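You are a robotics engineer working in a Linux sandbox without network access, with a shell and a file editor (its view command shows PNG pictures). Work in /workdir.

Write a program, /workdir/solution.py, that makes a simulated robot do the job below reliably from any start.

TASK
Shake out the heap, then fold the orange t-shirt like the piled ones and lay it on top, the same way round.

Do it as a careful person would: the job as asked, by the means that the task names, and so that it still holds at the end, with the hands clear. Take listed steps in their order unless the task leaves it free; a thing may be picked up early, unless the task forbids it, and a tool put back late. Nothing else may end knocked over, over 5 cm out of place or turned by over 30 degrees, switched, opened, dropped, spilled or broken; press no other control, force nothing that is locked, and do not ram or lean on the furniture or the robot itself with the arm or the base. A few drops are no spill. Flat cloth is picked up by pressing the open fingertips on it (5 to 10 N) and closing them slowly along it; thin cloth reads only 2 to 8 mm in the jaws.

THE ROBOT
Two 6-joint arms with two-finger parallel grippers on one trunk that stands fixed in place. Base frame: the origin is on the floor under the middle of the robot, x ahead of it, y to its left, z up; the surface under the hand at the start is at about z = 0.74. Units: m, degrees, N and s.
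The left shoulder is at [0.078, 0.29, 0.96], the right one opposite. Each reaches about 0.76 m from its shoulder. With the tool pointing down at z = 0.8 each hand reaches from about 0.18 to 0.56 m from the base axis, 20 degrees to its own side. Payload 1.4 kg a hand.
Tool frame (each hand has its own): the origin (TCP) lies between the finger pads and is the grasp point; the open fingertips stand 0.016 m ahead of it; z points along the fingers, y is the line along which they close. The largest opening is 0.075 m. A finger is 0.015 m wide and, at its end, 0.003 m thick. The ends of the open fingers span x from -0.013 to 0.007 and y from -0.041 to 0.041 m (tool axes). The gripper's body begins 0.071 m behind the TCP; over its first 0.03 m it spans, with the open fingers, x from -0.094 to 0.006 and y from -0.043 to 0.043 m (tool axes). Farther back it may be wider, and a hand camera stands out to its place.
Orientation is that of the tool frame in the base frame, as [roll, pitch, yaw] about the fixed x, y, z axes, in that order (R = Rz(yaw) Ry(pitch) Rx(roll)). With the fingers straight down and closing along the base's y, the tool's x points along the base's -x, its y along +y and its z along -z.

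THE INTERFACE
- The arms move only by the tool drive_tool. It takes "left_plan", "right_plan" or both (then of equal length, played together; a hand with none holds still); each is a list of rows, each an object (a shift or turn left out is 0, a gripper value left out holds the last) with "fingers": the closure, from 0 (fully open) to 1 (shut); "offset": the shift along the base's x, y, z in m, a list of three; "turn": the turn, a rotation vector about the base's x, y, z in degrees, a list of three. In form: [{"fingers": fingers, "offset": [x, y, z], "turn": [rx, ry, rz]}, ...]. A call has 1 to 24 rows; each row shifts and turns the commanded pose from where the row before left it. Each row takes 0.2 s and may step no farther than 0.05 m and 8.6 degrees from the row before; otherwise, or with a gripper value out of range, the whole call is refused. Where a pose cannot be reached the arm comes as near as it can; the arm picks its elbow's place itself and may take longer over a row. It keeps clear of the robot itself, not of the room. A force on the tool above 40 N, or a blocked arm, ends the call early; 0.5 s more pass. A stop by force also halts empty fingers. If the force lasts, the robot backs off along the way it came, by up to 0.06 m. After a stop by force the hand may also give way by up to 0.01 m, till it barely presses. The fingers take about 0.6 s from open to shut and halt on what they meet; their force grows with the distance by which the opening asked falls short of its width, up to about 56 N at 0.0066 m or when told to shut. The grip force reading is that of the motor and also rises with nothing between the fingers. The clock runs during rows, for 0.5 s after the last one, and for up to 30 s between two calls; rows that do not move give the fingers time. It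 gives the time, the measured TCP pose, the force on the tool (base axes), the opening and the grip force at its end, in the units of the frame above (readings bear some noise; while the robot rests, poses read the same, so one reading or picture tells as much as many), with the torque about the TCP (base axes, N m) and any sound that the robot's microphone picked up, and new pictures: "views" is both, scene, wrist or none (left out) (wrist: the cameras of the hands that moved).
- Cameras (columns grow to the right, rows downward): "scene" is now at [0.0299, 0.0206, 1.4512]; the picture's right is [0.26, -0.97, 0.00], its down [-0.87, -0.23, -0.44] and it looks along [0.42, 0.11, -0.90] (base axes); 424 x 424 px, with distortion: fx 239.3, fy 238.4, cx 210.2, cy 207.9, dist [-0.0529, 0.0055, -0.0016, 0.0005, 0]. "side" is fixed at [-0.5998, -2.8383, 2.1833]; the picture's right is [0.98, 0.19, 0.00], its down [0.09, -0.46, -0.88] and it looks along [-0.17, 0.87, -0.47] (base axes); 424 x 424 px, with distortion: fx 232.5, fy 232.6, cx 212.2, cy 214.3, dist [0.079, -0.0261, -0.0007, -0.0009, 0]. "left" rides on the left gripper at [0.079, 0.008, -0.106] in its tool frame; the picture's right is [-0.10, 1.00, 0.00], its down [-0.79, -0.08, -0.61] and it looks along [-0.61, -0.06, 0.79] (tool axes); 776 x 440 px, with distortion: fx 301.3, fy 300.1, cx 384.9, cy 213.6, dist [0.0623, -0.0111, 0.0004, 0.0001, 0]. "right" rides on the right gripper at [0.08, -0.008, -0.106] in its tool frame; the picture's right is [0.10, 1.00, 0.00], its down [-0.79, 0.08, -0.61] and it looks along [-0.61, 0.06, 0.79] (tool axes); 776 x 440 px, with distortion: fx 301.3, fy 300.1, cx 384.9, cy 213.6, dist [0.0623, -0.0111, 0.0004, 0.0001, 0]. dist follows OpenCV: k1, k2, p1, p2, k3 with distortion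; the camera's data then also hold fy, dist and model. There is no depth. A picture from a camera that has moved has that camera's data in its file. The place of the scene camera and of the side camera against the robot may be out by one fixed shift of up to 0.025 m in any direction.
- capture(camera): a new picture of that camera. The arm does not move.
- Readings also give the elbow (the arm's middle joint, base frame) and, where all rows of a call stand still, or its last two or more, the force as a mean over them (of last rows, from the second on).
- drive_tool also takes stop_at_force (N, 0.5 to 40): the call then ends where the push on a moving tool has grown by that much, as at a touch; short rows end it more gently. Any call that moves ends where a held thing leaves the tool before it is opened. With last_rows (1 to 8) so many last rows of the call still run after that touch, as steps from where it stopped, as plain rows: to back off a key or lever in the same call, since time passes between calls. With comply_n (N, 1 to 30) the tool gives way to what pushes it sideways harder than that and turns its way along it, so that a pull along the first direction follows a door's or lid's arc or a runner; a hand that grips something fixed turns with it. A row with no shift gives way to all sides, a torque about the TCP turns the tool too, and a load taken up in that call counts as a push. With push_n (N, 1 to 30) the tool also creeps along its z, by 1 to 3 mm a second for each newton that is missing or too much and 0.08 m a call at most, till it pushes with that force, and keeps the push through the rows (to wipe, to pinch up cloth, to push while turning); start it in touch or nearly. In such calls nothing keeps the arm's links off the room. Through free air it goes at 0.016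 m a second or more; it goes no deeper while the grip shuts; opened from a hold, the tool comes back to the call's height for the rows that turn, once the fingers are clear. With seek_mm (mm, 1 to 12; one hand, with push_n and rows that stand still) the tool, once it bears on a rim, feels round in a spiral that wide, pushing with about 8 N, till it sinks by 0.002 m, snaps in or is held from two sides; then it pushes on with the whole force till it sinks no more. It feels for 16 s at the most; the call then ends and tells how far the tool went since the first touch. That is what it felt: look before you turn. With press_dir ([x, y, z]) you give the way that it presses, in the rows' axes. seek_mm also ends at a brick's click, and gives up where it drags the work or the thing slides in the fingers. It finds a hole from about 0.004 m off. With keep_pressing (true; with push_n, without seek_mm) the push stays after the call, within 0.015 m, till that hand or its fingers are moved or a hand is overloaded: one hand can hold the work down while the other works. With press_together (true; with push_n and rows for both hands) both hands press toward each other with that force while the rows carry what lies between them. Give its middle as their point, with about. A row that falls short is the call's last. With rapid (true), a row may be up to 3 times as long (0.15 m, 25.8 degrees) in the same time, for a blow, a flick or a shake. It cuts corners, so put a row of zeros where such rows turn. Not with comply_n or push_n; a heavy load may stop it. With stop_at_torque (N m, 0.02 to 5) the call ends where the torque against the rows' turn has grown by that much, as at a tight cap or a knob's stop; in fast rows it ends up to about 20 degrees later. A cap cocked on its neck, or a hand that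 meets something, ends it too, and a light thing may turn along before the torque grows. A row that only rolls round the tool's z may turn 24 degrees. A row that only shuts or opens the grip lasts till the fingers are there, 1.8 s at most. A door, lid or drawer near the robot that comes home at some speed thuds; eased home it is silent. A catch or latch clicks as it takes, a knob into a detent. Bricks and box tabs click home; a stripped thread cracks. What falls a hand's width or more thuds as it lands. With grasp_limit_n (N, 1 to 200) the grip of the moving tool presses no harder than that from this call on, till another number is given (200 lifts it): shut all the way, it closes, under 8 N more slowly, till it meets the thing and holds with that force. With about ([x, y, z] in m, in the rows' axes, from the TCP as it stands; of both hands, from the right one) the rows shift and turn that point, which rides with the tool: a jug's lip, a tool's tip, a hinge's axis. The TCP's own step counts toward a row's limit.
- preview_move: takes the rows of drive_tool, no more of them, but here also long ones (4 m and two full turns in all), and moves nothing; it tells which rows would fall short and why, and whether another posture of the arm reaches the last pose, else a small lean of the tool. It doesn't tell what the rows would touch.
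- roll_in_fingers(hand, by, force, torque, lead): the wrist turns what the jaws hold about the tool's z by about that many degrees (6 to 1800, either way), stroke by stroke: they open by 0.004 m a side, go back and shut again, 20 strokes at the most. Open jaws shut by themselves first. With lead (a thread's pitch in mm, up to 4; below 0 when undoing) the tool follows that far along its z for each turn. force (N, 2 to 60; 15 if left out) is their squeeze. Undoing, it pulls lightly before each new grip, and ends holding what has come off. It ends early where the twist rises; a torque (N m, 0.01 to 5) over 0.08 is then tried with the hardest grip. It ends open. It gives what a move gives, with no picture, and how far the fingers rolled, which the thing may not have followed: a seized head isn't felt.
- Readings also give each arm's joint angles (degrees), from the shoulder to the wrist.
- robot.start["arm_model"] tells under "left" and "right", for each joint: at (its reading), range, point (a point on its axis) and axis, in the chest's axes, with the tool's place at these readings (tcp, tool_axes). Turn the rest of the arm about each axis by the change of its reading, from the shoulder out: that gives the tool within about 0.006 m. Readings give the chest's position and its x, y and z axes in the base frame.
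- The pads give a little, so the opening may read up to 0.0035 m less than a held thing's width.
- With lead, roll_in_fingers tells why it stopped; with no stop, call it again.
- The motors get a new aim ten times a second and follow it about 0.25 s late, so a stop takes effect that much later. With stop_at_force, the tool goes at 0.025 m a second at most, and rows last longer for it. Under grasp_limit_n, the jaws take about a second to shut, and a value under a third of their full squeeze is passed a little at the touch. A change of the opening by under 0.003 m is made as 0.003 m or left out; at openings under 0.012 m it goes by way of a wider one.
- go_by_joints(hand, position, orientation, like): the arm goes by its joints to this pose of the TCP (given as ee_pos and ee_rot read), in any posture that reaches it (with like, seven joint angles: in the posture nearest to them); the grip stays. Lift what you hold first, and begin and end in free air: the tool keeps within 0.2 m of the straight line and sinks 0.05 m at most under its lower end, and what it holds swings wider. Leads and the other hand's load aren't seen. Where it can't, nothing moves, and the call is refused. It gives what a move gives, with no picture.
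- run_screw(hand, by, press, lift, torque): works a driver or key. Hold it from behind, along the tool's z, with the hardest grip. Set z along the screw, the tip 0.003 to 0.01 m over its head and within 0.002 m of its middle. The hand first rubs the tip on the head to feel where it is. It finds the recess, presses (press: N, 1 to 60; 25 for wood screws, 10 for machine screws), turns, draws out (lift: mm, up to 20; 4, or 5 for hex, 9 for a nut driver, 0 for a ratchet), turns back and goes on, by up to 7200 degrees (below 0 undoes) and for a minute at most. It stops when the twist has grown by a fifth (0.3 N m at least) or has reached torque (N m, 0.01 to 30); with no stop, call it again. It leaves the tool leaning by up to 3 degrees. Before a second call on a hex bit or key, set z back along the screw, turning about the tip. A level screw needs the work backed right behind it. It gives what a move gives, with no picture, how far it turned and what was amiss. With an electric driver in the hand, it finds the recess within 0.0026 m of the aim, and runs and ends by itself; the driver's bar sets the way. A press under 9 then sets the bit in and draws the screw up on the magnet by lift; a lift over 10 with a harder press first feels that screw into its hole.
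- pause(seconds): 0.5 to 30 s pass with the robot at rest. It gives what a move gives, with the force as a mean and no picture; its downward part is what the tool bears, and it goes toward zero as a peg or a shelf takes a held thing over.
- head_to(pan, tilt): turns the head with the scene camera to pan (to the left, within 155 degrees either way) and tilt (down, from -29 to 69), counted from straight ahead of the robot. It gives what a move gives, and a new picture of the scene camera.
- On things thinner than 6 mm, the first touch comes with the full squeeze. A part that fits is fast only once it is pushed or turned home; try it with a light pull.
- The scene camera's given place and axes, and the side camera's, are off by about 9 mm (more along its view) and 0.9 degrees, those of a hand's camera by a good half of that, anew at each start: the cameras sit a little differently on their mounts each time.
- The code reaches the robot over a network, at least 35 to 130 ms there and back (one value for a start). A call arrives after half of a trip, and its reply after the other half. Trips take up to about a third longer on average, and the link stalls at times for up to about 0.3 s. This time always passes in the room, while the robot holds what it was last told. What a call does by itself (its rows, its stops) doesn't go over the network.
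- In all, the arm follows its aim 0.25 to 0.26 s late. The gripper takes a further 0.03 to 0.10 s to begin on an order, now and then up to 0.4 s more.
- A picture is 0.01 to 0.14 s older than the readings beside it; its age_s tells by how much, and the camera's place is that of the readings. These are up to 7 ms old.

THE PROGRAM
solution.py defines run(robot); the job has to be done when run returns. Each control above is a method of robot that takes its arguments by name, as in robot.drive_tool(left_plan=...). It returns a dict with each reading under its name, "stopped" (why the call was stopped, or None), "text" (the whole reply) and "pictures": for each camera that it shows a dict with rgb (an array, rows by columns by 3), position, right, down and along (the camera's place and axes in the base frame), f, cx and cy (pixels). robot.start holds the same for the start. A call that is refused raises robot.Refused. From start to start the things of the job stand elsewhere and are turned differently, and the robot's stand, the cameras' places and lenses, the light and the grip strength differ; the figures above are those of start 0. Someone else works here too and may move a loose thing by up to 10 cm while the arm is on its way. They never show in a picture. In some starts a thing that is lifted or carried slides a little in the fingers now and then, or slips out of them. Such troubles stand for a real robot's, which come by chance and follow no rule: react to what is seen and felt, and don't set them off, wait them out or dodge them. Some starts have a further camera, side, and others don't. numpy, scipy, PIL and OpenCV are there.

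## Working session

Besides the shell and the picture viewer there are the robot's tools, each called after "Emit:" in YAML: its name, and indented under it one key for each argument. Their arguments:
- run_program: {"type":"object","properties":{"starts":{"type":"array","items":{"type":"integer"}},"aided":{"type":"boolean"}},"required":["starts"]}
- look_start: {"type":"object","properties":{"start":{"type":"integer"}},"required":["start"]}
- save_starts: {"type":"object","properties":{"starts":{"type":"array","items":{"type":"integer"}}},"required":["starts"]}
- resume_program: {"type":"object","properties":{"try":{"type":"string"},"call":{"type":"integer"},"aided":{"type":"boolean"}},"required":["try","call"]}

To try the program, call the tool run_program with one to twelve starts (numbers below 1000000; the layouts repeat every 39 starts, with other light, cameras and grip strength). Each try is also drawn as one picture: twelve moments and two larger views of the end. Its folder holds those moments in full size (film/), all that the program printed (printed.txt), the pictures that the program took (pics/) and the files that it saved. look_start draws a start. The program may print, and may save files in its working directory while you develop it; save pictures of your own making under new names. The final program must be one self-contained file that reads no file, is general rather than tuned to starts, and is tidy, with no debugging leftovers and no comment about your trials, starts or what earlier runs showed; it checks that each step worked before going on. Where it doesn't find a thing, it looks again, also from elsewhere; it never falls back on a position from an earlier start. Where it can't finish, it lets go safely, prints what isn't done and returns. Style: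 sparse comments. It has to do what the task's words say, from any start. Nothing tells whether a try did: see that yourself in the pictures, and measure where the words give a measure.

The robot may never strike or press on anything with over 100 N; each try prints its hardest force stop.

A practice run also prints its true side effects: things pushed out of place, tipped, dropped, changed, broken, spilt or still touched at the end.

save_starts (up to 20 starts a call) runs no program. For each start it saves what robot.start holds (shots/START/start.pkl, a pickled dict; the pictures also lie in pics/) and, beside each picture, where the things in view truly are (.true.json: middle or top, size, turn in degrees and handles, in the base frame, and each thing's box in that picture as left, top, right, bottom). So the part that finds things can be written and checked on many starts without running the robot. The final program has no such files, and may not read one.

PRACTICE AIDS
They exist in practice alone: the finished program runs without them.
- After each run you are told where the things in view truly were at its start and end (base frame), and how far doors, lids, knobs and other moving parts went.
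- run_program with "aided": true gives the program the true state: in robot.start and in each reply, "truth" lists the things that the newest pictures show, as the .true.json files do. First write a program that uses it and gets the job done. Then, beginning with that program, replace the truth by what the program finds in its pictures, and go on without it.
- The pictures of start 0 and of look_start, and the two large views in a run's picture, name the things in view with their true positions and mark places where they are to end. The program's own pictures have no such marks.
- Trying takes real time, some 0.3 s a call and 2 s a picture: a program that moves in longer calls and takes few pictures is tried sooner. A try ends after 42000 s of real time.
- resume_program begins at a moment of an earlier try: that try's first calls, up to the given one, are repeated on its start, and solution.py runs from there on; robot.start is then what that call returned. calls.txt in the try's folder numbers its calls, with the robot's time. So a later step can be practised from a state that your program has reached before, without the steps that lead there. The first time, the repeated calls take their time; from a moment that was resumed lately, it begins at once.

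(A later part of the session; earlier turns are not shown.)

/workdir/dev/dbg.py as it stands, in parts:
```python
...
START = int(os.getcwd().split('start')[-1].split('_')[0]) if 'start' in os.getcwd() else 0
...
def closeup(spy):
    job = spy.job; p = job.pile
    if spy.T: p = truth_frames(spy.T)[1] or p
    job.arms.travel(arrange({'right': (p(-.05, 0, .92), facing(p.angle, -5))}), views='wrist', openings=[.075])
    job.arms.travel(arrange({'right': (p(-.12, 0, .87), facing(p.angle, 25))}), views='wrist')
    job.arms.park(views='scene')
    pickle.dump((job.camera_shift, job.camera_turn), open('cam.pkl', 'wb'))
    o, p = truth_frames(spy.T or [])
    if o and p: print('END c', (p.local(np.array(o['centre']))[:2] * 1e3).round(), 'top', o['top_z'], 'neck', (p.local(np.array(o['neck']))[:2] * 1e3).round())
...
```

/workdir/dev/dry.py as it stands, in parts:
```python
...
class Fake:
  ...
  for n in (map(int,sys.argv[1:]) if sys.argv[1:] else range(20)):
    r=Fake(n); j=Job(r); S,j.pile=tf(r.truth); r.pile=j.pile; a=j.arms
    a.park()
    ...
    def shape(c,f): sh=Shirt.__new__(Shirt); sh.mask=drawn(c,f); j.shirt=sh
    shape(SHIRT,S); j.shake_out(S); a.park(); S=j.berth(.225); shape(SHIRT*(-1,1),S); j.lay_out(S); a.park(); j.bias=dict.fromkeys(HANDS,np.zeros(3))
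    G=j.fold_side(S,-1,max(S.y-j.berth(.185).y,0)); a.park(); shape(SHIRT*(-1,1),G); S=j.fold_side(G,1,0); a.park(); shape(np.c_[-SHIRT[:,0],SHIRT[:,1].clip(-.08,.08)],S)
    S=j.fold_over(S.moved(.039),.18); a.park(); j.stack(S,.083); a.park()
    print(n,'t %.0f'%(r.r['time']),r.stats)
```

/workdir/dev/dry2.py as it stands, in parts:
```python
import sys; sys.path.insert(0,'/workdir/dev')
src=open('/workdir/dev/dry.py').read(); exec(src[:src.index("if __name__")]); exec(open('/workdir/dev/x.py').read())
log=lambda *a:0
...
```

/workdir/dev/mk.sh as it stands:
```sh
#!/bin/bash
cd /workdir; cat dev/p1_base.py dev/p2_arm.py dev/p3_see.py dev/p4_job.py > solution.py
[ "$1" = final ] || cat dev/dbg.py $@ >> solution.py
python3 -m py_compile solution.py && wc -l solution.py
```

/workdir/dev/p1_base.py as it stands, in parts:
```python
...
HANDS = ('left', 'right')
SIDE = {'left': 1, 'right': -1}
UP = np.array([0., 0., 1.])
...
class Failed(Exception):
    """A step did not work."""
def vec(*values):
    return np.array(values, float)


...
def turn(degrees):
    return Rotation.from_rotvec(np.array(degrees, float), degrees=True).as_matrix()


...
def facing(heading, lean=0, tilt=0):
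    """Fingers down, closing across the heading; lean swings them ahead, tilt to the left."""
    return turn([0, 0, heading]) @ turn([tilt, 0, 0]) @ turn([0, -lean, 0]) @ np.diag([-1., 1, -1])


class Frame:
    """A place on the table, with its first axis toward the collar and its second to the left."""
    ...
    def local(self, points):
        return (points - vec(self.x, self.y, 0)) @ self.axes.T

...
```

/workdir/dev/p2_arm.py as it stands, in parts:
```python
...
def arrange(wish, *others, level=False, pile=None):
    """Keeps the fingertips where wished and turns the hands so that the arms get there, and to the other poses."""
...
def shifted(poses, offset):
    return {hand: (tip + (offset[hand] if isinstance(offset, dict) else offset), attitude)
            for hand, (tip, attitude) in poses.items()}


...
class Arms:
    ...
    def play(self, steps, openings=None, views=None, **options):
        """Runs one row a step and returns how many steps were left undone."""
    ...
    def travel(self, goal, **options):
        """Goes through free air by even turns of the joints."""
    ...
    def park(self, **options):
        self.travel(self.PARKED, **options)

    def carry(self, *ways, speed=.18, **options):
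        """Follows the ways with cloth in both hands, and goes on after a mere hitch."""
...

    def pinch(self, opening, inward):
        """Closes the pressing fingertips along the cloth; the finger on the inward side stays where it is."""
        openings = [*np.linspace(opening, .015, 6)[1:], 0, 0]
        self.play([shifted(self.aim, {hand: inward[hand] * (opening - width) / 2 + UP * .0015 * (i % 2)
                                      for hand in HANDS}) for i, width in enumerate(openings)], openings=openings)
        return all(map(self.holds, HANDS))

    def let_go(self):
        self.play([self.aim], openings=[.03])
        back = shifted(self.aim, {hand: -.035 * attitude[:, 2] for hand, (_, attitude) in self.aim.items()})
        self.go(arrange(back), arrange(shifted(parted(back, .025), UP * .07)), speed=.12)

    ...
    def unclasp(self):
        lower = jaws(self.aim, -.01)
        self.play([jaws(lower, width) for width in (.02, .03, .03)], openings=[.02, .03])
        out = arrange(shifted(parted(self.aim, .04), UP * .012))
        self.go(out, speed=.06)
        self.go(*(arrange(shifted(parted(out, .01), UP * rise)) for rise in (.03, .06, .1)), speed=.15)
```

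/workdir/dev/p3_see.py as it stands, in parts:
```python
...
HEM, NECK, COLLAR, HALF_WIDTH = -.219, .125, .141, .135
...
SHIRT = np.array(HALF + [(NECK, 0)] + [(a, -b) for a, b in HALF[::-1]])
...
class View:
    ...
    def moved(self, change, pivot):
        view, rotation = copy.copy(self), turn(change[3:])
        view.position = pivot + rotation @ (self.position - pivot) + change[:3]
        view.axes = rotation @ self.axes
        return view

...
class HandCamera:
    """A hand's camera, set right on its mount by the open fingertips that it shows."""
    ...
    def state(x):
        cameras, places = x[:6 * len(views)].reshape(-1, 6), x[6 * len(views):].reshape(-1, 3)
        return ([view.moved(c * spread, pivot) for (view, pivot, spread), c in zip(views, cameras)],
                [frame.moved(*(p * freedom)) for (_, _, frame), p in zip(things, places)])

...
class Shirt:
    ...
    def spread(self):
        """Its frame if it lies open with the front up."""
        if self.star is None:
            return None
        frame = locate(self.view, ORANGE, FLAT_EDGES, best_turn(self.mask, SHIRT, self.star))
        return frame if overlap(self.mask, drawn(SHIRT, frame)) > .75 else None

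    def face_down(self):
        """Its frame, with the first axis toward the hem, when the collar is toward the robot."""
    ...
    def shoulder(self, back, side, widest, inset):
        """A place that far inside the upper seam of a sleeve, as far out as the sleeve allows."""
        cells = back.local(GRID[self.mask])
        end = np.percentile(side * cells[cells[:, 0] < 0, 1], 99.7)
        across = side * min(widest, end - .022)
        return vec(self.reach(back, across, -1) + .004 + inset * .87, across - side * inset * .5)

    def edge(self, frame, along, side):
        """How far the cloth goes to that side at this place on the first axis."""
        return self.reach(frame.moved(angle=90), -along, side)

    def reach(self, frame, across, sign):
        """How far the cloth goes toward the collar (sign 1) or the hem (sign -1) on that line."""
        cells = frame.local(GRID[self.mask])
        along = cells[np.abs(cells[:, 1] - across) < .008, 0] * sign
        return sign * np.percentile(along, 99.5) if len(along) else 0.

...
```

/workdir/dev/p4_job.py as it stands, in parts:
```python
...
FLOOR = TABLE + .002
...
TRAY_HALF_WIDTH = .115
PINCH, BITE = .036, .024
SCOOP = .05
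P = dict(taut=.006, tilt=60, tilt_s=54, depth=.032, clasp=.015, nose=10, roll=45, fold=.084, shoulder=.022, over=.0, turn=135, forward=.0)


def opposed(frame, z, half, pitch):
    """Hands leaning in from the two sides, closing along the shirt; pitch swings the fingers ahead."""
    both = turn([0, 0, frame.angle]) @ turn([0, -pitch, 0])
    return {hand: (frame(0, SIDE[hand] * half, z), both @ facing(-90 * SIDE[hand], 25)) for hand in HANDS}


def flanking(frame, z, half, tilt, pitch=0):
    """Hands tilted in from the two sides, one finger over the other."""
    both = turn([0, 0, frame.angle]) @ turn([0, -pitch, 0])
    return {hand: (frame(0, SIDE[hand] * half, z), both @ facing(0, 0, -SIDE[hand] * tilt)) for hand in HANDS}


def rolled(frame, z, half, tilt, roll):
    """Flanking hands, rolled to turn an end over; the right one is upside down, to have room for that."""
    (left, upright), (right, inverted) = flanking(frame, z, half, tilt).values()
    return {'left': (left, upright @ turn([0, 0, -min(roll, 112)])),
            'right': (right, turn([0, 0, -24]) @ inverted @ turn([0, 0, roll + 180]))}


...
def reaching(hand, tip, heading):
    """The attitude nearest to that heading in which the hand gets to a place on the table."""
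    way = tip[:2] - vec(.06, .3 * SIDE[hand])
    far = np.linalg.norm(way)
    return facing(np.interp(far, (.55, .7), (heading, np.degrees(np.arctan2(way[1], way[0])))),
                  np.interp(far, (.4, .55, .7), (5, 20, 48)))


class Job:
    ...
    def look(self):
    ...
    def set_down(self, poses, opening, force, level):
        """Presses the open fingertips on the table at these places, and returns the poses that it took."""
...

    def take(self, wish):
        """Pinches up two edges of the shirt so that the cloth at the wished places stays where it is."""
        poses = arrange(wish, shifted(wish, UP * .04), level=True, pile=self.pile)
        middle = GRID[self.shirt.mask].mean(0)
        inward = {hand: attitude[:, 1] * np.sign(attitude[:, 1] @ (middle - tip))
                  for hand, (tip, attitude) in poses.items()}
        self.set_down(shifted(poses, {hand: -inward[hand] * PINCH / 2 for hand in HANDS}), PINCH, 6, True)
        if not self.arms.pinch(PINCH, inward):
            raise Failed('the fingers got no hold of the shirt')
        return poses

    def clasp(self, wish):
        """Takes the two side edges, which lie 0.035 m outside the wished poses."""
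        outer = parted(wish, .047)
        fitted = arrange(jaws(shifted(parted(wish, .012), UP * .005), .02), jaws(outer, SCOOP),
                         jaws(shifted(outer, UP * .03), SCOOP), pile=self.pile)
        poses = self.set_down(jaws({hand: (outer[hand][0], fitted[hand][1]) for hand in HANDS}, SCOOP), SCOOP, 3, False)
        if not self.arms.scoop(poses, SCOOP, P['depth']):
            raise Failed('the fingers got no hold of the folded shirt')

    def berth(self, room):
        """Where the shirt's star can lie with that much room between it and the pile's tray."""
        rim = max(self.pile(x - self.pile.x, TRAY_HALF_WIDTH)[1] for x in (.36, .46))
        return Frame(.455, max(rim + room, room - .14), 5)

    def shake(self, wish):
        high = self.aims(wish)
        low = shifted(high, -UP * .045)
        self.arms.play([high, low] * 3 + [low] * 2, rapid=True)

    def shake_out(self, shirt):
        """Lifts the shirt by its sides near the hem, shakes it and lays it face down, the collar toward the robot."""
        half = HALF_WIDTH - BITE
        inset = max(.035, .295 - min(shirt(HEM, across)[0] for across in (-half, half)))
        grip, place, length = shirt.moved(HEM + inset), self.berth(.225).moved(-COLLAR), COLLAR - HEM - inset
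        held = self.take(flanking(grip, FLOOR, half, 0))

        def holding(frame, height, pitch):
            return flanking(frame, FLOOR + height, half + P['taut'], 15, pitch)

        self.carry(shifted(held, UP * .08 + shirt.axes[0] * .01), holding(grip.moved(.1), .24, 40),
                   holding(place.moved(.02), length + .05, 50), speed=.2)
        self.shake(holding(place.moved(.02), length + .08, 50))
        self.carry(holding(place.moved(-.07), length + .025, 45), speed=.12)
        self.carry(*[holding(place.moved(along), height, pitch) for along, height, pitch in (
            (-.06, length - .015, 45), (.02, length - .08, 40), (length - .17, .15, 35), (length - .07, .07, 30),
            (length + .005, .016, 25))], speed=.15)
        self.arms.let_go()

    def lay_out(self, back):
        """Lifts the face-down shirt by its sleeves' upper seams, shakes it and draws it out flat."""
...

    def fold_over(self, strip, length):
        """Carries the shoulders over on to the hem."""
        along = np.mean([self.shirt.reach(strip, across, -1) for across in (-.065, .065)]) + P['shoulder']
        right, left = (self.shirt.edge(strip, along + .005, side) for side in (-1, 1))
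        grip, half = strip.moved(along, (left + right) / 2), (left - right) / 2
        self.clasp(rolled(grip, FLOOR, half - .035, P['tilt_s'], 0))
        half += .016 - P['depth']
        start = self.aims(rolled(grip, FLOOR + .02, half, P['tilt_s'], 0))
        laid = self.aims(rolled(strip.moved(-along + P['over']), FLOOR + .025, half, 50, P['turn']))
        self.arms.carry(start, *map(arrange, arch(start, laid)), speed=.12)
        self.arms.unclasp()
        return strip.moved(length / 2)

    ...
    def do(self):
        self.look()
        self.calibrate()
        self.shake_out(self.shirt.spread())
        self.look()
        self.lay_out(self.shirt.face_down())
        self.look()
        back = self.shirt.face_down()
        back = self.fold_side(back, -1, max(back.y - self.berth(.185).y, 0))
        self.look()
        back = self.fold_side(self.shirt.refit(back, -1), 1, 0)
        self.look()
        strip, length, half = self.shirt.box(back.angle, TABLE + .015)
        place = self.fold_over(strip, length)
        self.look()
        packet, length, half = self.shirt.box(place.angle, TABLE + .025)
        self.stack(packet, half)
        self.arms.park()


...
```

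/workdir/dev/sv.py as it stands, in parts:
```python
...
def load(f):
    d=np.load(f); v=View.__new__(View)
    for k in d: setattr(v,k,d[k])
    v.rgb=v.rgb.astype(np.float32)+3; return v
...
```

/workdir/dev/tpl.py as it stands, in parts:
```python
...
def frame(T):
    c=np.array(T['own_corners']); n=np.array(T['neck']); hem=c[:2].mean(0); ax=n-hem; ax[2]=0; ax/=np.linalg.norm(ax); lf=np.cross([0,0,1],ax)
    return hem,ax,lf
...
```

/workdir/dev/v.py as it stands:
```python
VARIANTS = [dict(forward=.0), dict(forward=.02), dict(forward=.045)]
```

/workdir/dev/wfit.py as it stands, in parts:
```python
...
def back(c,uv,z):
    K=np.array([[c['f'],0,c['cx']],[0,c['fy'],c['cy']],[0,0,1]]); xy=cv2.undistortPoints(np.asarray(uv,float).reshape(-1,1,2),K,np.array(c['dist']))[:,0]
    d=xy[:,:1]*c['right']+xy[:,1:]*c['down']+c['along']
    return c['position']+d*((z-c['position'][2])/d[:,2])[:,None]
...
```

```bash
cd /workdir; grep -v ' T c' runs/038_start49/log.txt | tail -n 26 | cut -c1-220; grep -v ' T c' runs/038_start3/log.txt | sed -n '/^061/,/^095/p' | cut -c1-200
```

```text
056 fold_side>take>pinch         t=131/775 | l [0.659 0.189 0.738] e[31  5 41] F[-6  2  7] g0.0023 | r [0.419 0.242 0.753] e[13 35 51] F[2 3 6] g0.0020
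057 fold_side>carry              t=136/827 | l [0.661 0.128 0.761] e[ 1 -1  4] F[0 1 0] g0.0023 | r [0.442 0.078 0.772] e[ 0 -1  3] F[-5 -2  3] g0.0020
058 fold_side>let_go             t=138/833 | l [0.664 0.128 0.762] e[ 3 -1  6] F[1 0 1] g0.0300 | r [0.442 0.079 0.774] e[0 0 5] F[-3 -1  1] g0.0296
059 fold_side>let_go             t=140/841 | l [0.655 0.13  0.831] e[ -4   0 -18] F[-4  2 -2] g0.0300 | r [0.415 0.041 0.856] e[ 3  0 -2] F[ 4  1 -2] g0.0296
060 look>park>travel             t=144/843 | l [0.254 0.524 0.959] e[ 4  4 -1] F[3 3 0] g0.0300 | r [ 0.201 -0.578  0.977] e[ 1  2 -3] F[-1  2 -2] g0.0296
061 look                         t=0/844
    see: pile (0.364 -0.250 2.2) area 0.0512 box (0.510 0.072 3.8) 0.326 x 0.149 | pile err [-4. -1.] 1.2
       wish {'left': [0.382, 0.127], 'right': [0.397, -0.008]}
062 fold_over>clasp>set_down>set_down>travel t=150/848 | l [0.387 0.169 0.877] e[4 2 4] F[0 2 1] g0.0300 | r [ 0.421 -0.062  0.866] e[ 2 -2 -3] F[ 4  2 -2] g0.0296
063 fold_over>clasp>set_down>set_down>travel t=151/848 | l [0.383 0.154 0.876] e[4 3 4] F[0 1 1] g0.0300 | r [ 0.401 -0.036  0.869] e[ 2 -3 -3] F[1 0 0] g0.0296
064 fold_over>clasp>set_down>set_down t=152/849 | l [0.387 0.128 0.798] e[5 1 6] F[0 1 1] g0.0503 | r [ 0.395 -0.012  0.794] e[-1 -3  2] F[-1 -2  4] g0.0499
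065 fold_over>clasp>set_down>set_down>press t=154/851 | l [0.382 0.13  0.761] e[3 0 9] F[-1  1  4] g0.0499 | r [ 0.389 -0.015  0.768] e[ 3  2 25] F[-13 -12  22] g0.0491
066 fold_over>clasp>set_down>set_down>press t=155/853 | l [0.382 0.13  0.761] e[ 3 -1  9] F[0 1 4] g0.0499 | r [ 0.389 -0.015  0.768] e[ 3  2 20] F[-10  -8  12] g0.0495
067 fold_over>clasp>set_down>set_down>press t=156/855 | l [0.382 0.13  0.761] e[3 0 9] F[0 1 4] g0.0499 | r [ 0.389 -0.015  0.768] e[ 3  2 19] F[-9 -8 11] g0.0495
068 fold_over>clasp>set_down>set_down>press t=157/856 | l [0.382 0.13  0.761] e[3 0 9] F[-1  1  4] g0.0499 | r [ 0.389 -0.015  0.768] e[ 3  2 19] F[-9 -8 11] g0.0495
       stand left off [-7.  2.  0.] rot(tool) [-2.2  0.8 -2. ] slope -44.3 agree 0.75 at [0.376 0.132] cpu 0.1
       stand right off [-2. -5. -7.] rot(tool) [-3.2 -0.9  1.9] slope -44.4 agree 0.92 at [ 0.388 -0.02 ] cpu 0.1
069 fold_over>clasp>set_down>set_down t=159/857 | l [0.384 0.123 0.774] e[-4  2 -4] F[-1  0  1] g0.0503 | r [0.404 0.    0.788] e[-1 -3  2] F[ 0 -2  0] g0.0499
070 fold_over>clasp>set_down>set_down>press t=160/860 | l [0.389 0.125 0.761] e[ 4  0 11] F[-3  2  6] g0.0499 | r [ 0.399 -0.004  0.768] e[ 4  2 20] F[-7 -7 14] g0.0495
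071 fold_over>clasp>set_down>set_down>press t=161/862 | l [0.389 0.125 0.761] e[ 4  0 11] F[-2  2  6] g0.0499 | r [ 0.399 -0.004  0.768] e[ 4  2 20] F[-7 -7 13] g0.0495
072 fold_over>clasp>set_down>set_down>press t=163/863 | l [0.389 0.125 0.761] e[ 4  0 11] F[-3  1  6] g0.0499 | r [ 0.399 -0.004  0.768] e[ 4  2 20] F[-7 -7 13] g0.0495
073 fold_over>clasp>set_down>set_down>press t=164/865 | l [0.389 0.125 0.761] e[ 4  0 11] F[-3  1  6] g0.0499 | r [ 0.399 -0.004  0.768] e[ 4  2 20] F[-7 -7 13] g0.0495
       stand left off [-6.  2. -0.] rot(tool) [-2.8  2.8 -4.7] slope -43.7 agree 0.81 at [0.383 0.127] cpu 0.1
       stand right off [-1. -7. -7.] rot(tool) [-3.4 -1.7  2. ] slope -43.5 agree 0.92 at [ 0.398 -0.011] cpu 0.1
074 fold_over>clasp>scoop        t=166/870 | l [0.392 0.11  0.763] e[ 1 21  2] F[ 1  0 -1] g0.0503 | r [0.401 0.002 0.77 ] e[ -1 -33   5] F[ 0 -2  1] g0.0499
   !! ['stopped in row 6 (right hand): the force on the tool passed its limit at 40 N (the readings are from after the stop); the commanded pose is now the measured one']
061 look                         t=0/880
    see: pile (0.326 -0.289 -1.5) area 0.0607 box (0.489 0.068 -3.1) 0.327 x 0.179 | pile err [-2.  4.] 1.5
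       wish {'left': [0.36, 0.149], 'right': [0.356, -0.012]}
062 fold_over>clasp>set_down>set_down>travel t=145/884 | l [0.365 0.189 0.874] e[1 0 1] F[2 2 0] g0.0300 | r [ 0.378 -0.061  0.865] e[ 0  0 -4] F[ 4  1 -1] g0.0296
063 fold_over>clasp>set_down>set_down>travel t=146/884 | l [0.361 0.175 0.873] e[1 1 0] F[1 2 1] g0.0300 | r [ 0.357 -0.038  0.869] e[ 1 -1 -3] F[ 3  2 -1] g0.0296
064 fold_over>clasp>set_down>set_down t=147/885 | l [0.363 0.149 0.794] e[3 0 2] F[0 0 1] g0.0499 | r [ 0.357 -0.014  0.792] e[ 0 -1  0] F[-2 -3  3] g0.0495
065 fold_over>clasp>set_down>set_down>press t=149/888 | l [0.36  0.15  0.767] e[ 2 -3 14] F[-3  2  8] g0.0495 | r [ 0.35  -0.019  0.757] e[ 4  3 12] F[-4 -4 10] g0.0495
       stand left off [-11.   8.  -5.] rot(tool) [-1.4 -3.8  2.1] slope -44.8 agree 0.70 at [0.349 0.158] cpu 0.1
       stand right off [-1. 12.  4.] rot(tool) [-2.1  5.9 -0.6] slope -44.1 agree 0.75 at [ 0.35  -0.007] cpu 0.1
066 fold_over>clasp>set_down>set_down t=150/889 | l [0.366 0.141 0.779] e[-4  1 -4] F[-1  0 -1] g0.0499 | r [ 0.362 -0.018  0.774] e[-1  0  0] F[-1  0  4] g0.0495
067 fold_over>clasp>set_down>set_down>press t=152/892 | l [0.367 0.142 0.766] e[-1 -2 11] F[-4  0  6] g0.0499 | r [ 0.359 -0.021  0.758] e[ 5  6 19] F[-6 -5 12] g0.0491
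068 fold_over>clasp>set_down>set_down>press t=153/894 | l [0.367 0.142 0.766] e[-1 -2 11] F[-3  0  6] g0.0499 | r [ 0.359 -0.021  0.758] e[ 6  6 17] F[-6 -4  9] g0.0491
       stand left off [-11.   7.  -5.] rot(tool) [-1.3 -4.1  2.4] slope -44.8 agree 0.69 at [0.357 0.149] cpu 0.1
       stand right off [ 0. 13.  3.] rot(tool) [-1.7  1.9 -0.4] slope -45.4 agree 0.61 at [ 0.359 -0.007] cpu 0.1
069 fold_over>clasp>set_down>set_down t=154/897 | l [0.37  0.14  0.779] e[-2  0 -4] F[ 4  2 -3] g0.0499 | r [ 0.36  -0.021  0.772] e[ 0  2 -3] F[-1  2 -3] g0.0495
070 fold_over>clasp>set_down>set_down>press t=156/904 | l [0.375 0.142 0.767] e[ 4 -3 11] F[-3  0  6] g0.0499 | r [ 0.356 -0.025  0.758] e[ 6  7 18] F[-4 -3 10] g0.0495
       stand left off [-10.   6.  -5.] rot(tool) [-1.2 -4.4  2.8] slope -44.7 agree 0.68 at [0.365 0.148] cpu 0.1
       stand right off [ 2. 14.  4.] rot(tool) [-1.5  0.9 -0.1] slope -45.4 agree 0.59 at [ 0.358 -0.011] cpu 0.1
071 fold_over>clasp>scoop        t=158/918 | l [0.378 0.117 0.766] e[9 8 3] F[2 4 3] g0.0499 | r [0.365 0.01  0.761] e[2 1 4] F[-1 -2  2] g0.0495
072 fold_over>clasp>scoop        t=160/932 | l [0.37  0.119 0.751] e[ 0 -2  2] F[-3 -2  2] g0.0039 | r [0.361 0.002 0.747] e[3 3 4] F[0 2 3] g0.0043
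073 fold_over>carry              t=166/975 | l [0.64  0.122 0.778] e[-1 -1  6] F[-2  1  2] g0.0039 | r [ 0.624 -0.016  0.77 ] e[2 3 7] F[-10  -2   1] g0.0039
074 fold_over>unclasp            t=167/982 | l [0.65  0.123 0.78 ] e[-1 -1  5] F[-6  0  1] g0.0304 | r [ 0.621 -0.013  0.768] e[ 3 -2 -1] F[ 3  0 -1] g0.0296
075 fold_over>unclasp            t=168/992 | l [0.657 0.159 0.781] e[-3 -4 -7] F[ 9  0 -4] g0.0304 | r [ 0.606 -0.049  0.77 ] e[-2  2 -9] F[ 7  3 -2] g0.0296
076 fold_over>unclasp            t=170/996 | l [0.66  0.17  0.876] e[ -3  -2 -12] F[-1 -1 -3] g0.0304 | r [ 0.604 -0.058  0.865] e[ -1   2 -13] F[-3  1 -2] g0.0296
077 look>park>travel             t=174/999 | l [0.253 0.52  0.959] e[ 3  0 -1] F[3 2 1] g0.0304 | r [ 0.204 -0.581  0.977] e[ 4 -1 -3] F[ 3 -4  2] g0.0296
078 look                         t=0/999
    see: pile (0.326 -0.289 -1.6) area 0.0360 box (0.586 0.071 40.2) 0.218 x 0.198 | pile err [-2.  4.] 1.4
       wish {'left': [0.625, 0.164], 'right': [0.573, -0.039]}
079 stack>clasp>set_down>set_down>travel t=180/1003 | l [0.63  0.189 0.878] e[-1  1  5] F[-12  -3   0] g0.0304 | r [ 0.567 -0.065  0.877] e[ 0 -1  3] F[-10   0   1] g0.0296
080 stack>clasp>set_down>set_down t=181/1003 | l [0.627 0.165 0.804] e[ 2  2 10] F[0 0 1] g0.0503 | r [ 0.571 -0.04   0.797] e[-2 -1  3] F[-8 -2  2] g0.0495
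081 stack>clasp>set_down>set_down>press t=182/1007 | l [0.623 0.167 0.764] e[ 4  1 20] F[-7  0  5] g0.0503 | r [ 0.57  -0.042  0.764] e[ 3  1 20] F[-7 -2  6] g0.0495
       stand left off [ 0. 12. -1.] rot(tool) [-2.8  0.2  1.6] slope -47.6 agree 0.59 at [0.623 0.179] cpu 0.1
       stand right off [-17.  -2.  -0.] rot(tool) [-2.3 -4.8  7.3] slope 50.0 agree 0.35 at [ 0.553 -0.044] cpu 0.1
082 stack>clasp>set_down>set_down t=184/1009 | l [0.621 0.149 0.768] e[ -6   0 -13] F[ 1  0 -1] g0.0503 | r [ 0.596 -0.036  0.788] e[ 3 -1  7] F[-9 -1  2] g0.0495
083 stack>clasp>set_down>set_down>press t=185/1020 | l [0.625 0.15  0.763] e[ 5 -1 20] F[-7  1  6] g0.0503 | r [ 0.594 -0.036  0.765] e[ 7  3 23] F[-7 -2  5] g0.0495
       stand left off [-7. 14. -1.] rot(tool) [-2.3 -0.2  0.2] slope -48.1 agree 0.52 at [0.618 0.164] cpu 0.1
       stand right off [-7. -1. -3.] rot(tool) [ 4.7 -1.1  6.4] slope 46.6 agree 0.50 at [ 0.588 -0.037] cpu 0.1
084 stack>clasp>set_down>set_down t=187/1030 | l [0.631 0.149 0.775] e[-2  1 -5] F[-9 -2  1] g0.0503 | r [ 0.576 -0.038  0.771] e[ -2  -1 -12] F[ 6  0 -3] g0.0495
085 stack>clasp>set_down>set_down>press t=188/1038 | l [0.631 0.15  0.764] e[ 4 -1 22] F[-4  1  5] g0.0503 | r [ 0.578 -0.039  0.764] e[ 6  2 19] F[-6 -2  5] g0.0495
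       stand left off [-9. 15. -1.] rot(tool) [-2.1 -0.  -0.5] slope -48.5 agree 0.53 at [0.622 0.165] cpu 0.1
       stand right off [-21.   4.  -1.] rot(tool) [  0.4 -10.3   5.5] slope 48.9 agree 0.31 at [ 0.556 -0.035] cpu 0.1
086 stack>clasp>scoop            t=191/1049 | l [0.63  0.126 0.764] e[5 9 2] F[ 6  2 -1] g0.0503 | r [ 0.589 -0.007  0.768] e[ 2 -1  6] F[-6 -3  3] g0.0495
087 stack>clasp>scoop            t=193/1065 | l [0.626 0.125 0.754] e[ 1 -2  8] F[-3 -2  2] g0.0059 | r [ 0.587 -0.011  0.757] e[ 3  5 10] F[-3  1  2] g0.0074
088 stack>carry>carry            t=195/1093 | l [0.623 0.132 0.91 ] e[ -5  -2 -11] F[ 2  0 -2] g0.0051 | r [ 0.597 -0.027  0.91 ] e[ -1   2 -11] F[-1  1 -2] g0.0074
089 stack>carry>carry            t=200/1144 | l [ 0.35  -0.216  0.921] e[-2  0  0] F[-1  1 -1] g0.0051 | r [ 0.359 -0.374  0.92 ] e[ 0  8 -1] F[-1  3 -2] g0.0074
090 stack>carry>carry            t=203/1180 | l [ 0.354 -0.22   0.823] e[ 2 -5 10] F[-6  6  2] g0.0051 | r [ 0.364 -0.377  0.822] e[4 5 9] F[-3  4  2] g0.0074
091 stack>unclasp                t=204/1192 | l [ 0.353 -0.222  0.825] e[1 0 4] F[-3  4  2] g0.0296 | r [ 0.363 -0.375  0.821] e[3 0 0] F[ 0 -2  0] g0.0300
092 stack>unclasp                t=206/1207 | l [ 0.349 -0.182  0.824] e[-1 -1 -8] F[ 4 -4  0] g0.0296 | r [ 0.362 -0.412  0.828] e[ 0  4 -5] F[-2  1 -2] g0.0300
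093 stack>unclasp                t=208/1221 | l [ 0.348 -0.172  0.922] e[ -1   0 -10] F[ 4 -3 -3] g0.0296 | r [ 0.362 -0.425  0.927] e[ 0  0 -5] F[ 1  1 -2] g0.0300
094 park>travel                  t=212/1227 | l [0.253 0.521 0.959] e[ 3  1 -1] F[2 3 2] g0.0296 | r [ 0.203 -0.579  0.976] e[ 3  1 -4] F[ 1  1 -3] g0.0300
095 _run_code>closeup>travel     t=214/1229 | r [ 0.279 -0.291  0.92 ] e[ 2 -1  0] F[ 2 -2  1] g0.0749
```

```bash
cd /workdir; cp dev/p4_job.py dev/p4_038.py; python3 - <<'E'
p='/workdir/dev/p2_arm.py'; s=open(p).read()
a=s.index("    def pinch(self"); b=s.index("    def let_go")
s=s[:a]+'''    def pinch(self, opening):
        """Closes the pressing fingertips along the cloth."""
        self.play([shifted(self.aim, UP * .0015 * (i % 2)) for i in range(7)],
                  openings=[*np.linspace(opening, .015, 6)[1:], 0])
        return all(map(self.holds, HANDS))

'''+s[b:]
open(p,'w').write(s)
p='/workdir/dev/p4_job.py'; s=open(p).read()
s=s.replace("PINCH, BITE = .036, .024","PINCH, INSET = .04, .01")
s=s.replace("fold=.084, shoulder=.022, over=.0, turn=135, forward=.0)","fold=.082, fold_hem=.06, short=.03, shoulder=.022, over=.0, turn=135,\n         inset=.025, flip=80, flip_tilt=50, invert=False, star=.42)")
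s=s.replace('''def rolled(frame, z, half, tilt, roll):
    """Flanking hands, rolled to turn an end over; the right one is upside down, to have room for that."""
    (left, upright), (right, inverted) = flanking(frame, z, half, tilt).values()
''','''def rolled(frame, z, half, tilt, roll, pitch=0, invert=True):
    """Flanking hands, rolled to turn an end over; the right one is upside down, to have room for that."""
    (left, upright), (right, inverted) = flanking(frame, z, half, tilt, pitch).values()
    if not invert:
        return {'left': (left, upright @ turn([0, 0, -roll])), 'right': (right, inverted @ turn([0, 0, roll]))}
''')
a=s.index("    def take(self"); b=s.index("    def clasp(self")
s=s[:a]+'''    def take(self, wish):
        """Pinches up the shirt with both hands, and returns their poses."""
        poses = arrange(wish, shifted(wish, UP * .04), level=True, pile=self.pile)
        self.set_down(poses, PINCH, 6, True)
        if not self.arms.pinch(PINCH):
            raise Failed('the fingers got no hold of the shirt')
        return poses

'''+s[b:]
s=s.replace("return Frame(.455, max(rim + room, room - .14), 5)","return Frame(P['star'], max(rim + room, room - .11), 5)")
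a=s.index("    def shake_out(self"); b=s.index("    def fold_over(self")
s=s[:a]+'''    def draw_out(self, shirt):
        """Draws the shirt by its shoulders to where the hands have room at its hem."""
        def holding(frame, z):
            return {hand: (frame(.085, SIDE[hand] * .125, z), facing(frame.angle - 60 * SIDE[hand], 15)) for hand in HANDS}

        goal = Frame(.505, (shirt.y + self.berth(.225).y) / 2, shirt.angle / 3)
        self.take(holding(shirt, FLOOR))
        self.carry(holding(shirt, FLOOR + .014), holding(goal, FLOOR + .014), speed=.08)
        self.arms.let_go()

    def shake_out(self, shirt):
        """Lifts the shirt by its sides near the hem, shakes it and lays it face down, the collar toward the robot."""
        half, inset, roll = HALF_WIDTH - INSET, P['inset'], P['flip']
        grip, place, length = shirt.moved(HEM + inset), self.berth(.225).moved(-COLLAR), COLLAR - HEM - inset
        held = self.take(rolled(grip, FLOOR, half, 0, 0, 0, P['invert']))

        def holding(frame, height, pitch, share=1):
            return rolled(frame, FLOOR + height, half + P['taut'], P['flip_tilt'], roll * share, pitch, P['invert'])

        self.carry(shifted(held, UP * .06 + shirt.axes[0] * .01), holding(grip.moved(.06), .15, 20, .3),
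                   holding(grip.moved(.1), .26, 40, .7), holding(place.moved(.06), length + .05, 50), speed=.2)
        self.shake(holding(place.moved(.06), length + .08, 50))
        self.carry(holding(place.moved(-.03), length + .025, 45), speed=.12)
        self.carry(*[holding(place.moved(along), height, pitch) for along, height, pitch in (
            (-.02, length - .015, 45), (.05, length - .08, 40), (length - .16, .15, 30), (length - .07, .07, 20),
            (length + .005, .018, 20))], speed=.15)
        self.arms.unclasp() if P['flip_tilt'] > 30 else self.arms.let_go()

    def fold_side(self, back, side, shift):
        """Draws the shirt outward by shift at a hem corner and a sleeve, and lays that side over the back."""
        hem = self.shirt.reach(back, side * .11, 1) - .025
        spots = {'left': vec(hem, self.shirt.edge(back, hem, side) - side * INSET),
                 'right': self.shirt.shoulder(back, side, .195, INSET)}
        headings = {'left': back.angle, 'right': back.angle + (55 if side > 0 else -45)}
        held = self.take({hand: (back(*spot, FLOOR), reaching(hand, back(*spot), headings[hand]))
                          for hand, spot in spots.items()})
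        goal = back.moved(0, side * shift)
        crease = goal.moved(-.08, side * P['fold'], side * np.degrees((P['fold_hem'] - P['fold']) / .28))

        def holding(out, up, roll):
            poses = {}
            for hand, spot in spots.items():
                along, radius = crease.local(goal(*spot))[:2] * vec(1, side)
                radius -= P['short'] * (out < 1) * (.5 + .5 * (out < 0))
                poses[hand] = (crease(along, side * out * radius, FLOOR + .02 + up * radius),
                               turn(crease.axes[0] * side * roll * P['roll']) @ held[hand][1])
            return poses

        self.carry(shifted(held, UP * .012), holding(1, 0, 0), holding(.6, .35, .2), holding(0, .65, .6),
                   holding(-.5, .4, .9), holding(-1, 0, 1), speed=.1)
        self.arms.let_go()
        return goal

'''+s[b:]
s=s.replace('''        self.shake_out(self.shirt.spread())
        self.look()
        self.lay_out(self.shirt.face_down())
        self.look()
''','''        shirt = self.shirt.spread()
        if min(shirt(HEM + P['inset'], across)[0] for across in (-.125, .125)) < .29:
            self.draw_out(shirt)
            self.look()
        self.shake_out(self.shirt.spread())
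        self.look()
''')
a=s.index("def opposed"); b=s.index("def flanking"); s=s[:a]+s[b:]
open(p,'w').write(s)
p='/workdir/dev/dry.py'; s=open(p).read()
s=s.replace("shape(SHIRT,S); j.shake_out(S); a.park(); S=j.berth(.225); shape(SHIRT*(-1,1),S); j.lay_out(S); a.park();","shape(SHIRT,S)\n    if min(S(HEM+P['inset'],c)[0] for c in (-.125,.125))<.29: j.draw_out(S); a.park(); S=Frame(.505,(S.y+j.berth(.225).y)/2,S.angle/3)\n    j.shake_out(S); a.park(); S=j.berth(.225); shape(SHIRT*(-1,1),S);")
s=s.replace("    r=Fake(n);","    exec(open('/workdir/dev/v.py').read()); P.update(VARIANTS[n//39%len(VARIANTS)]); r=Fake(n);")
open(p,'w').write(s)
p='/workdir/dev/dbg.py'; s=open(p).read()
s=s.replace("""    job.arms.travel(arrange({'right': (p(-.05, 0, .92), facing(p.angle, -5))}), views='wrist', openings=[.075])
    job.arms.travel(arrange({'right': (p(-.12, 0, .87), facing(p.angle, 25))}), views='wrist')
""","""    job.arms.travel(arrange({'right': (p(-.03, 0, .92), facing(p.angle, -5))}), views='wrist', openings=[.075])
    job.arms.travel(arrange({'right': (p(-.03, -.1, .89), facing(80, 20))}), views='wrist')
""")
s+='''cal0 = Job.calibrate
def calibrate(self):
    cal0(self); pickle.dump((self.camera_shift, self.camera_turn, {h: c.shift for h, c in self.cameras.items()}, self.gaze), open('state.pkl', 'wb'))
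Job.calibrate = calibrate
def restore(self, run):
    self.camera_shift, self.camera_turn, shifts, self.gaze = pickle.load(open('/workdir/runs/%s_start%d/state.pkl' % (run, START), 'rb'))
    self.cameras = {h: HandCamera.__new__(HandCamera) for h in HANDS}
    for h in HANDS: self.cameras[h].shift = shifts[h]
'''
open(p,'w').write(s)
E
echo "VARIANTS = [dict(), dict(invert=True, flip=135), dict(flip=0, flip_tilt=15, inset=.017)]" > dev/v.py; python3 dev/dry.py 1 3 10 40 42 49 79 81
```

```text
1 t 125 {'fold_side:808>carry': {'gap': 16}, 'fold_over:818>clasp': {'trunkr': 3}}
3 t 140 {'fold_side:808>carry': {'gap': 16}, 'fold_over:818>clasp': {'trunkr': 3}}
10 t 141 {'fold_side:808>carry': {'gap': 16}}
40 t 127 {'fold_side:808>carry': {'gap': 16}, 'fold_over:818>clasp': {'trunkr': 3}}
42 t 144 {'fold_side:808>carry': {'gap': 16}, 'fold_over:818>clasp': {'trunkr': 3}}
49 t 144 {'fold_side:808>carry': {'gap': 16}}
79 t 126 {'fold_side:808>carry': {'gap': 16}, 'fold_over:818>clasp': {'trunkr': 3}}
81 t 142 {'fold_side:808>carry': {'gap': 16}, 'fold_over:818>clasp': {'trunkr': 3}}
```

```bash
cd /workdir; cat >> dev/v.py <<'E'
def stop(self, *a): raise Failed('stop here')
Job.fold_over = stop
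E
sed -i 's/exec(open(.\/workdir\/dev\/v.py.).read())/exec(open("\/workdir\/dev\/v.py").readline())/' dev/dry.py; dev/mk.sh dev/v.py
```

```text
959 solution.py
```

Emit:
run_program:
  starts: [1,10,3,40,49,42,79,88,81]
  aided: true

```text
start 1: the program ran to its end; ended at 57 s after 26 calls; force stops 0; side effects: baby tee is still touched; picture: runs/039_start1/film.png
truly, at the start (base frame, m): orange baby t-shirt middle [0.498, 0.038, 0.742], its own corners (two of the hem, then the upper outer ends) [[0.31, 0.165, 0.742], [0.321, -0.104, 0.744], [0.594, -0.167, 0.743], [0.576, 0.251, 0.743]], the middle of its top edge [0.658, 0.045, 0.742], 100% lying open; folded teal t-shirt middle [0.431, -0.394, 0.794], turned -63.0 degrees; folded blue t-shirt middle [0.433, -0.39, 0.774], turned -63.0 degrees; folded cream t-shirt middle [0.432, -0.393, 0.754], turned -64.0 degrees; clothes tray middle [0.432, -0.393, 0.746], turned -63.0 degrees
truly, at the end (base frame, m): orange baby t-shirt middle [0.493, 0.146, 0.743], its own corners (two of the hem, then the upper outer ends) [[0.655, 0.213, 0.764], [0.659, 0.002, 0.752], [0.385, -0.047, 0.745], [0.43, 0.36, 0.747]], the middle of its top edge [0.334, 0.164, 0.742], 100% lying open; small cog tray middle [0.595, 0.27, 0.476], turned 90.0 degrees; folded blue t-shirt middle [0.433, -0.39, 0.774], turned -63.0 degrees; birch play board middle [0.595, -0.03, 0.374], turned 90.0 degrees; clothes tray middle [0.432, -0.393, 0.746], turned -63.0 degrees; folded cream t-shirt middle [0.432, -0.393, 0.754], turned -64.0 degrees; folded teal t-shirt middle [0.431, -0.394, 0.794], turned -63.0 degrees; cake tray middle [0.595, -0.375, 0.576], turned -90.0 degrees
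!! 26 fold_side>take>set_down>set_down>press ['left hand out of reach, approached as far as the arm can: row 5 (row 5: the arm is stretched; short by 0.011 m and 1.0 degrees)']
FAILED the hands could not get down to the shirt

start 10: the program ran to its end; ended at 118 s after 52 calls; force stops 0; side effects: baby tee is still touched; picture: runs/039_start10/film.png
truly, at the start (base frame, m): orange baby t-shirt middle [0.402, 0.195, 0.742], its own corners (two of the hem, then the upper outer ends) [[0.199, 0.295, 0.742], [0.248, 0.03, 0.744], [0.526, 0.005, 0.743], [0.451, 0.416, 0.743]], the middle of its top edge [0.561, 0.224, 0.742], 100% lying open; folded teal t-shirt middle [0.368, -0.249, 0.794], turned -89.0 degrees; folded blue t-shirt middle [0.373, -0.247, 0.774], turned -89.0 degrees; folded cream t-shirt middle [0.369, -0.251, 0.754], turned -90.0 degrees; clothes tray middle [0.369, -0.248, 0.746], turned -89.0 degrees
truly, at the end (base frame, m): orange baby t-shirt middle [0.513, 0.108, 0.746], its own corners (two of the hem, then the upper outer ends) [[0.636, 0.192, 0.757], [0.621, 0.061, 0.764], [0.436, 0.019, 0.76], [0.4, 0.272, 0.745]], the middle of its top edge [0.363, 0.075, 0.742], 69% lying open; birch play board middle [0.495, 0.12, 0.374], turned 90.0 degrees
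!! 51 fold_side>take>set_down>set_down ['left hand out of reach, approached as far as the arm can: row 3 (row 3: the arm would meet the other arm; short by 0.023 m and 2.0 degrees)', 'right hand out 
!! 52 fold_side>take>set_down>set_down>press ['left hand out of reach, approached as far as the arm can: row 4 (row 4: the arm would meet the other arm; short by 0.006 m and 1.0 degrees)']
FAILED the hands could not get down to the shirt

start 3: the program ran to its end; ended at 25 s after 12 calls; force stops 0; side effects: baby tee is still touched; picture: runs/039_start3/film.png
truly, at the start (base frame, m): orange baby t-shirt middle [0.411, 0.136, 0.742], its own corners (two of the hem, then the upper outer ends) [[0.251, 0.295, 0.742], [0.212, 0.029, 0.744], [0.468, -0.084, 0.743], [0.528, 0.33, 0.743]], the middle of its top edge [0.571, 0.112, 0.742], 100% lying open; folded teal t-shirt middle [0.327, -0.293, 0.794], turned -93.0 degrees; folded blue t-shirt middle [0.33, -0.294, 0.774], turned -92.0 degrees; folded cream t-shirt middle [0.327, -0.298, 0.754], turned -93.0 degrees; clothes tray middle [0.328, -0.293, 0.746], turned -93.0 degrees
truly, at the end (base frame, m): orange baby t-shirt middle [0.424, 0.133, 0.743], its own corners (two of the hem, then the upper outer ends) [[0.266, 0.292, 0.742], [0.227, 0.026, 0.744], [0.487, -0.079, 0.742], [0.539, 0.328, 0.742]], the middle of its top edge [0.571, 0.109, 0.742], 100% lying open; cog board middle [0.545, 0.065, 0.499], turned 90.0 degrees; small cog tray middle [0.545, 0.37, 0.476], turned 90.0 degrees; folded blue t-shirt middle [0.33, -0.294, 0.774], turned -92.0 degrees; clothes tray middle [0.328, -0.293, 0.746], turned -93.0 degrees; folded cream t-shirt middle [0.327, -0.298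, 0.754], turned -93.0 degrees; folded teal t-shirt middle [0.327, -0.293, 0.794], turned -93.0 degrees; birch play board middle [0.545, 0.07, 0.374], turned 90.0 degrees
FAILED the fingers got no hold of the shirt

start 40: the program ran to its end; ended at 117 s after 46 calls; force stops 0; side effects: none; picture: runs/039_start40/film.png
truly, at the start (base frame, m): orange baby t-shirt middle [0.498, 0.038, 0.742], its own corners (two of the hem, then the upper outer ends) [[0.31, 0.165, 0.742], [0.321, -0.104, 0.744], [0.594, -0.167, 0.743], [0.576, 0.251, 0.743]], the middle of its top edge [0.658, 0.045, 0.742], 100% lying open; folded teal t-shirt middle [0.431, -0.394, 0.794], turned -63.0 degrees; folded blue t-shirt middle [0.433, -0.39, 0.774], turned -63.0 degrees; folded cream t-shirt middle [0.432, -0.393, 0.754], turned -64.0 degrees; clothes tray middle [0.432, -0.393, 0.746], turned -63.0 degrees
truly, at the end (base frame, m): orange baby t-shirt middle [0.488, 0.082, 0.749], its own corners (two of the hem, then the upper outer ends) [[0.663, 0.091, 0.763], [0.647, 0.087, 0.754], [0.392, 0.032, 0.768], [0.391, 0.117, 0.765]], the middle of its top edge [0.334, 0.099, 0.742], 45% lying open; folded teal t-shirt middle [0.431, -0.394, 0.794], turned -63.0 degrees; folded blue t-shirt middle [0.433, -0.39, 0.774], turned -63.0 degrees; folded cream t-shirt middle [0.432, -0.393, 0.754], turned -64.0 degrees; clothes tray middle [0.432, -0.393, 0.746], turned -63.0 degrees
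FAILED stop here

start 49: the program ran to its end; ended at 26 s after 12 calls; force stops 0; side effects: baby tee is still touched; picture: runs/039_start49/film.png
truly, at the start (base frame, m): orange baby t-shirt middle [0.402, 0.195, 0.742], its own corners (two of the hem, then the upper outer ends) [[0.199, 0.295, 0.742], [0.248, 0.03, 0.744], [0.526, 0.005, 0.743], [0.451, 0.416, 0.743]], the middle of its top edge [0.561, 0.224, 0.742], 100% lying open; folded teal t-shirt middle [0.368, -0.249, 0.794], turned -89.0 degrees; folded blue t-shirt middle [0.373, -0.247, 0.774], turned -89.0 degrees; folded cream t-shirt middle [0.369, -0.251, 0.754], turned -90.0 degrees; clothes tray middle [0.369, -0.248, 0.746], turned -89.0 degrees
truly, at the end (base frame, m): orange baby t-shirt middle [0.422, 0.199, 0.743], its own corners (two of the hem, then the upper outer ends) [[0.216, 0.288, 0.742], [0.278, 0.027, 0.744], [0.56, 0.028, 0.741], [0.458, 0.423, 0.741]], the middle of its top edge [0.57, 0.231, 0.742], 100% lying open; folded blue t-shirt middle [0.373, -0.247, 0.774], turned -89.0 degrees; birch play board middle [0.495, 0.12, 0.374], turned 90.0 degrees; clothes tray middle [0.369, -0.248, 0.746], turned -89.0 degrees; folded cream t-shirt middle [0.369, -0.251, 0.754], turned -90.0 degrees; folded teal t-shirt middle [0.368, -0.249, 0.794], turned -89.0 degrees
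FAILED the fingers got no hold of the shirt

start 42: the program ran to its end; ended at 143 s after 61 calls; force stops 0; side effects: none; picture: runs/039_start42/film.png
truly, at the start (base frame, m): orange baby t-shirt middle [0.411, 0.136, 0.742], its own corners (two of the hem, then the upper outer ends) [[0.251, 0.295, 0.742], [0.212, 0.029, 0.744], [0.468, -0.084, 0.743], [0.528, 0.33, 0.743]], the middle of its top edge [0.571, 0.112, 0.742], 100% lying open; folded teal t-shirt middle [0.327, -0.293, 0.794], turned -93.0 degrees; folded blue t-shirt middle [0.33, -0.294, 0.774], turned -92.0 degrees; folded cream t-shirt middle [0.327, -0.298, 0.754], turned -93.0 degrees; clothes tray middle [0.328, -0.293, 0.746], turned -93.0 degrees
truly, at the end (base frame, m): orange baby t-shirt middle [0.473, 0.082, 0.748], its own corners (two of the hem, then the upper outer ends) [[0.628, 0.072, 0.759], [0.646, 0.039, 0.755], [0.392, -0.002, 0.766], [0.371, 0.139, 0.779]], the middle of its top edge [0.317, 0.094, 0.743], 55% lying open; folded teal t-shirt middle [0.327, -0.293, 0.794], turned -93.0 degrees; folded blue t-shirt middle [0.33, -0.294, 0.774], turned -92.0 degrees; folded cream t-shirt middle [0.327, -0.298, 0.754], turned -93.0 degrees; clothes tray middle [0.328, -0.293, 0.746], turned -93.0 degrees
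FAILED stop here

start 79: the program ran to its end; ended at 85 s after 39 calls; force stops 0; side effects: baby tee is still touched; picture: runs/039_start79/film.png
truly, at the start (base frame, m): orange baby t-shirt middle [0.498, 0.038, 0.742], its own corners (two of the hem, then the upper outer ends) [[0.31, 0.165, 0.742], [0.321, -0.104, 0.744], [0.594, -0.167, 0.743], [0.576, 0.251, 0.743]], the middle of its top edge [0.658, 0.045, 0.742], 100% lying open; folded teal t-shirt middle [0.431, -0.394, 0.794], turned -63.0 degrees; folded blue t-shirt middle [0.433, -0.39, 0.774], turned -63.0 degrees; folded cream t-shirt middle [0.432, -0.393, 0.754], turned -64.0 degrees; clothes tray middle [0.432, -0.393, 0.746], turned -63.0 degrees
truly, at the end (base frame, m): orange baby t-shirt middle [0.527, 0.111, 0.747], its own corners (two of the hem, then the upper outer ends) [[0.63, 0.213, 0.764], [0.606, 0.073, 0.774], [0.429, -0.005, 0.746], [0.46, 0.305, 0.745]], the middle of its top edge [0.376, 0.102, 0.742], 70% lying open; small cog tray middle [0.595, 0.27, 0.476], turned 90.0 degrees
!! 38 fold_side>take>set_down>set_down ['right hand out of reach, approached as far as the arm can: row 2 (row 2: the arm is stretched; short by 0.01 m and 1.0 degrees)']
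!! 39 fold_side>take>set_down>set_down>press ['right hand out of reach, approached as far as the arm can: row 1 (row 1: the arm is stretched; short by 0.007 m and 1.0 degrees)']
FAILED the hands could not get down to the shirt

start 88: the program ran to its end; ended at 79 s after 36 calls; force stops 0; side effects: baby tee is still touched; picture: runs/039_start88/film.png
truly, at the start (base frame, m): orange baby t-shirt middle [0.402, 0.195, 0.742], its own corners (two of the hem, then the upper outer ends) [[0.199, 0.295, 0.742], [0.248, 0.03, 0.744], [0.526, 0.005, 0.743], [0.451, 0.416, 0.743]], the middle of its top edge [0.561, 0.223, 0.742], 100% lying open; folded teal t-shirt middle [0.368, -0.249, 0.794], turned -89.0 degrees; folded blue t-shirt middle [0.373, -0.247, 0.774], turned -89.0 degrees; folded cream t-shirt middle [0.369, -0.251, 0.754], turned -90.0 degrees; clothes tray middle [0.369, -0.249, 0.746], turned -89.0 degrees
truly, at the end (base frame, m): orange baby t-shirt middle [0.522, 0.118, 0.745], its own corners (two of the hem, then the upper outer ends) [[0.609, 0.235, 0.752], [0.664, 0.004, 0.764], [0.435, -0.075, 0.746], [0.417, 0.231, 0.757]], the middle of its top edge [0.368, 0.123, 0.742], 85% lying open; folded blue t-shirt middle [0.373, -0.247, 0.774], turned -89.0 degrees; clothes tray middle [0.369, -0.249, 0.746], turned -89.0 degrees; folded cream t-shirt middle [0.369, -0.251, 0.754], turned -90.0 degrees; folded teal t-shirt middle [0.368, -0.249, 0.794], turned -89.0 degrees; big cog tray middle [0.495, -0.185, 0.476], turned 90.0 degrees; birch play board middle [0.495, 0.12, 0.374], turned 90.0 degrees
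!! 35 fold_side>take>set_down>set_down ['left hand out of reach, approached as far as the arm can: row 3 (row 3: the arm is stretched; short by 0.02 m and 2.0 degrees)']
!! 36 fold_side>take>set_down>set_down>press ['left hand out of reach, approached as far as the arm can: row 2 (row 2: the arm is stretched; short by 0.013 m and 1.0 degrees)']
FAILED the hands could not get down to the shirt

start 81: the program ran to its end; ended at 25 s after 12 calls; force stops 0; side effects: baby tee is still touched; picture: runs/039_start81/film.png
truly, at the start (base frame, m): orange baby t-shirt middle [0.412, 0.135, 0.742], its own corners (two of the hem, then the upper outer ends) [[0.251, 0.295, 0.742], [0.212, 0.029, 0.744], [0.468, -0.084, 0.743], [0.528, 0.33, 0.743]], the middle of its top edge [0.571, 0.112, 0.742], 100% lying open; folded teal t-shirt middle [0.327, -0.293, 0.794], turned -93.0 degrees; folded blue t-shirt middle [0.33, -0.294, 0.774], turned -92.0 degrees; folded cream t-shirt middle [0.327, -0.298, 0.754], turned -93.0 degrees; clothes tray middle [0.328, -0.293, 0.746], turned -93.0 degrees
truly, at the end (base frame, m): orange baby t-shirt middle [0.428, 0.135, 0.742], its own corners (two of the hem, then the upper outer ends) [[0.269, 0.293, 0.742], [0.232, 0.028, 0.744], [0.478, -0.085, 0.742], [0.544, 0.331, 0.741]], the middle of its top edge [0.578, 0.112, 0.742], 100% lying open; folded blue t-shirt middle [0.33, -0.294, 0.774], turned -92.0 degrees; clothes tray middle [0.328, -0.293, 0.746], turned -93.0 degrees; folded cream t-shirt middle [0.327, -0.298, 0.754], turned -93.0 degrees; folded teal t-shirt middle [0.327, -0.293, 0.794], turned -93.0 degrees
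FAILED the fingers got no hold of the shirt
```

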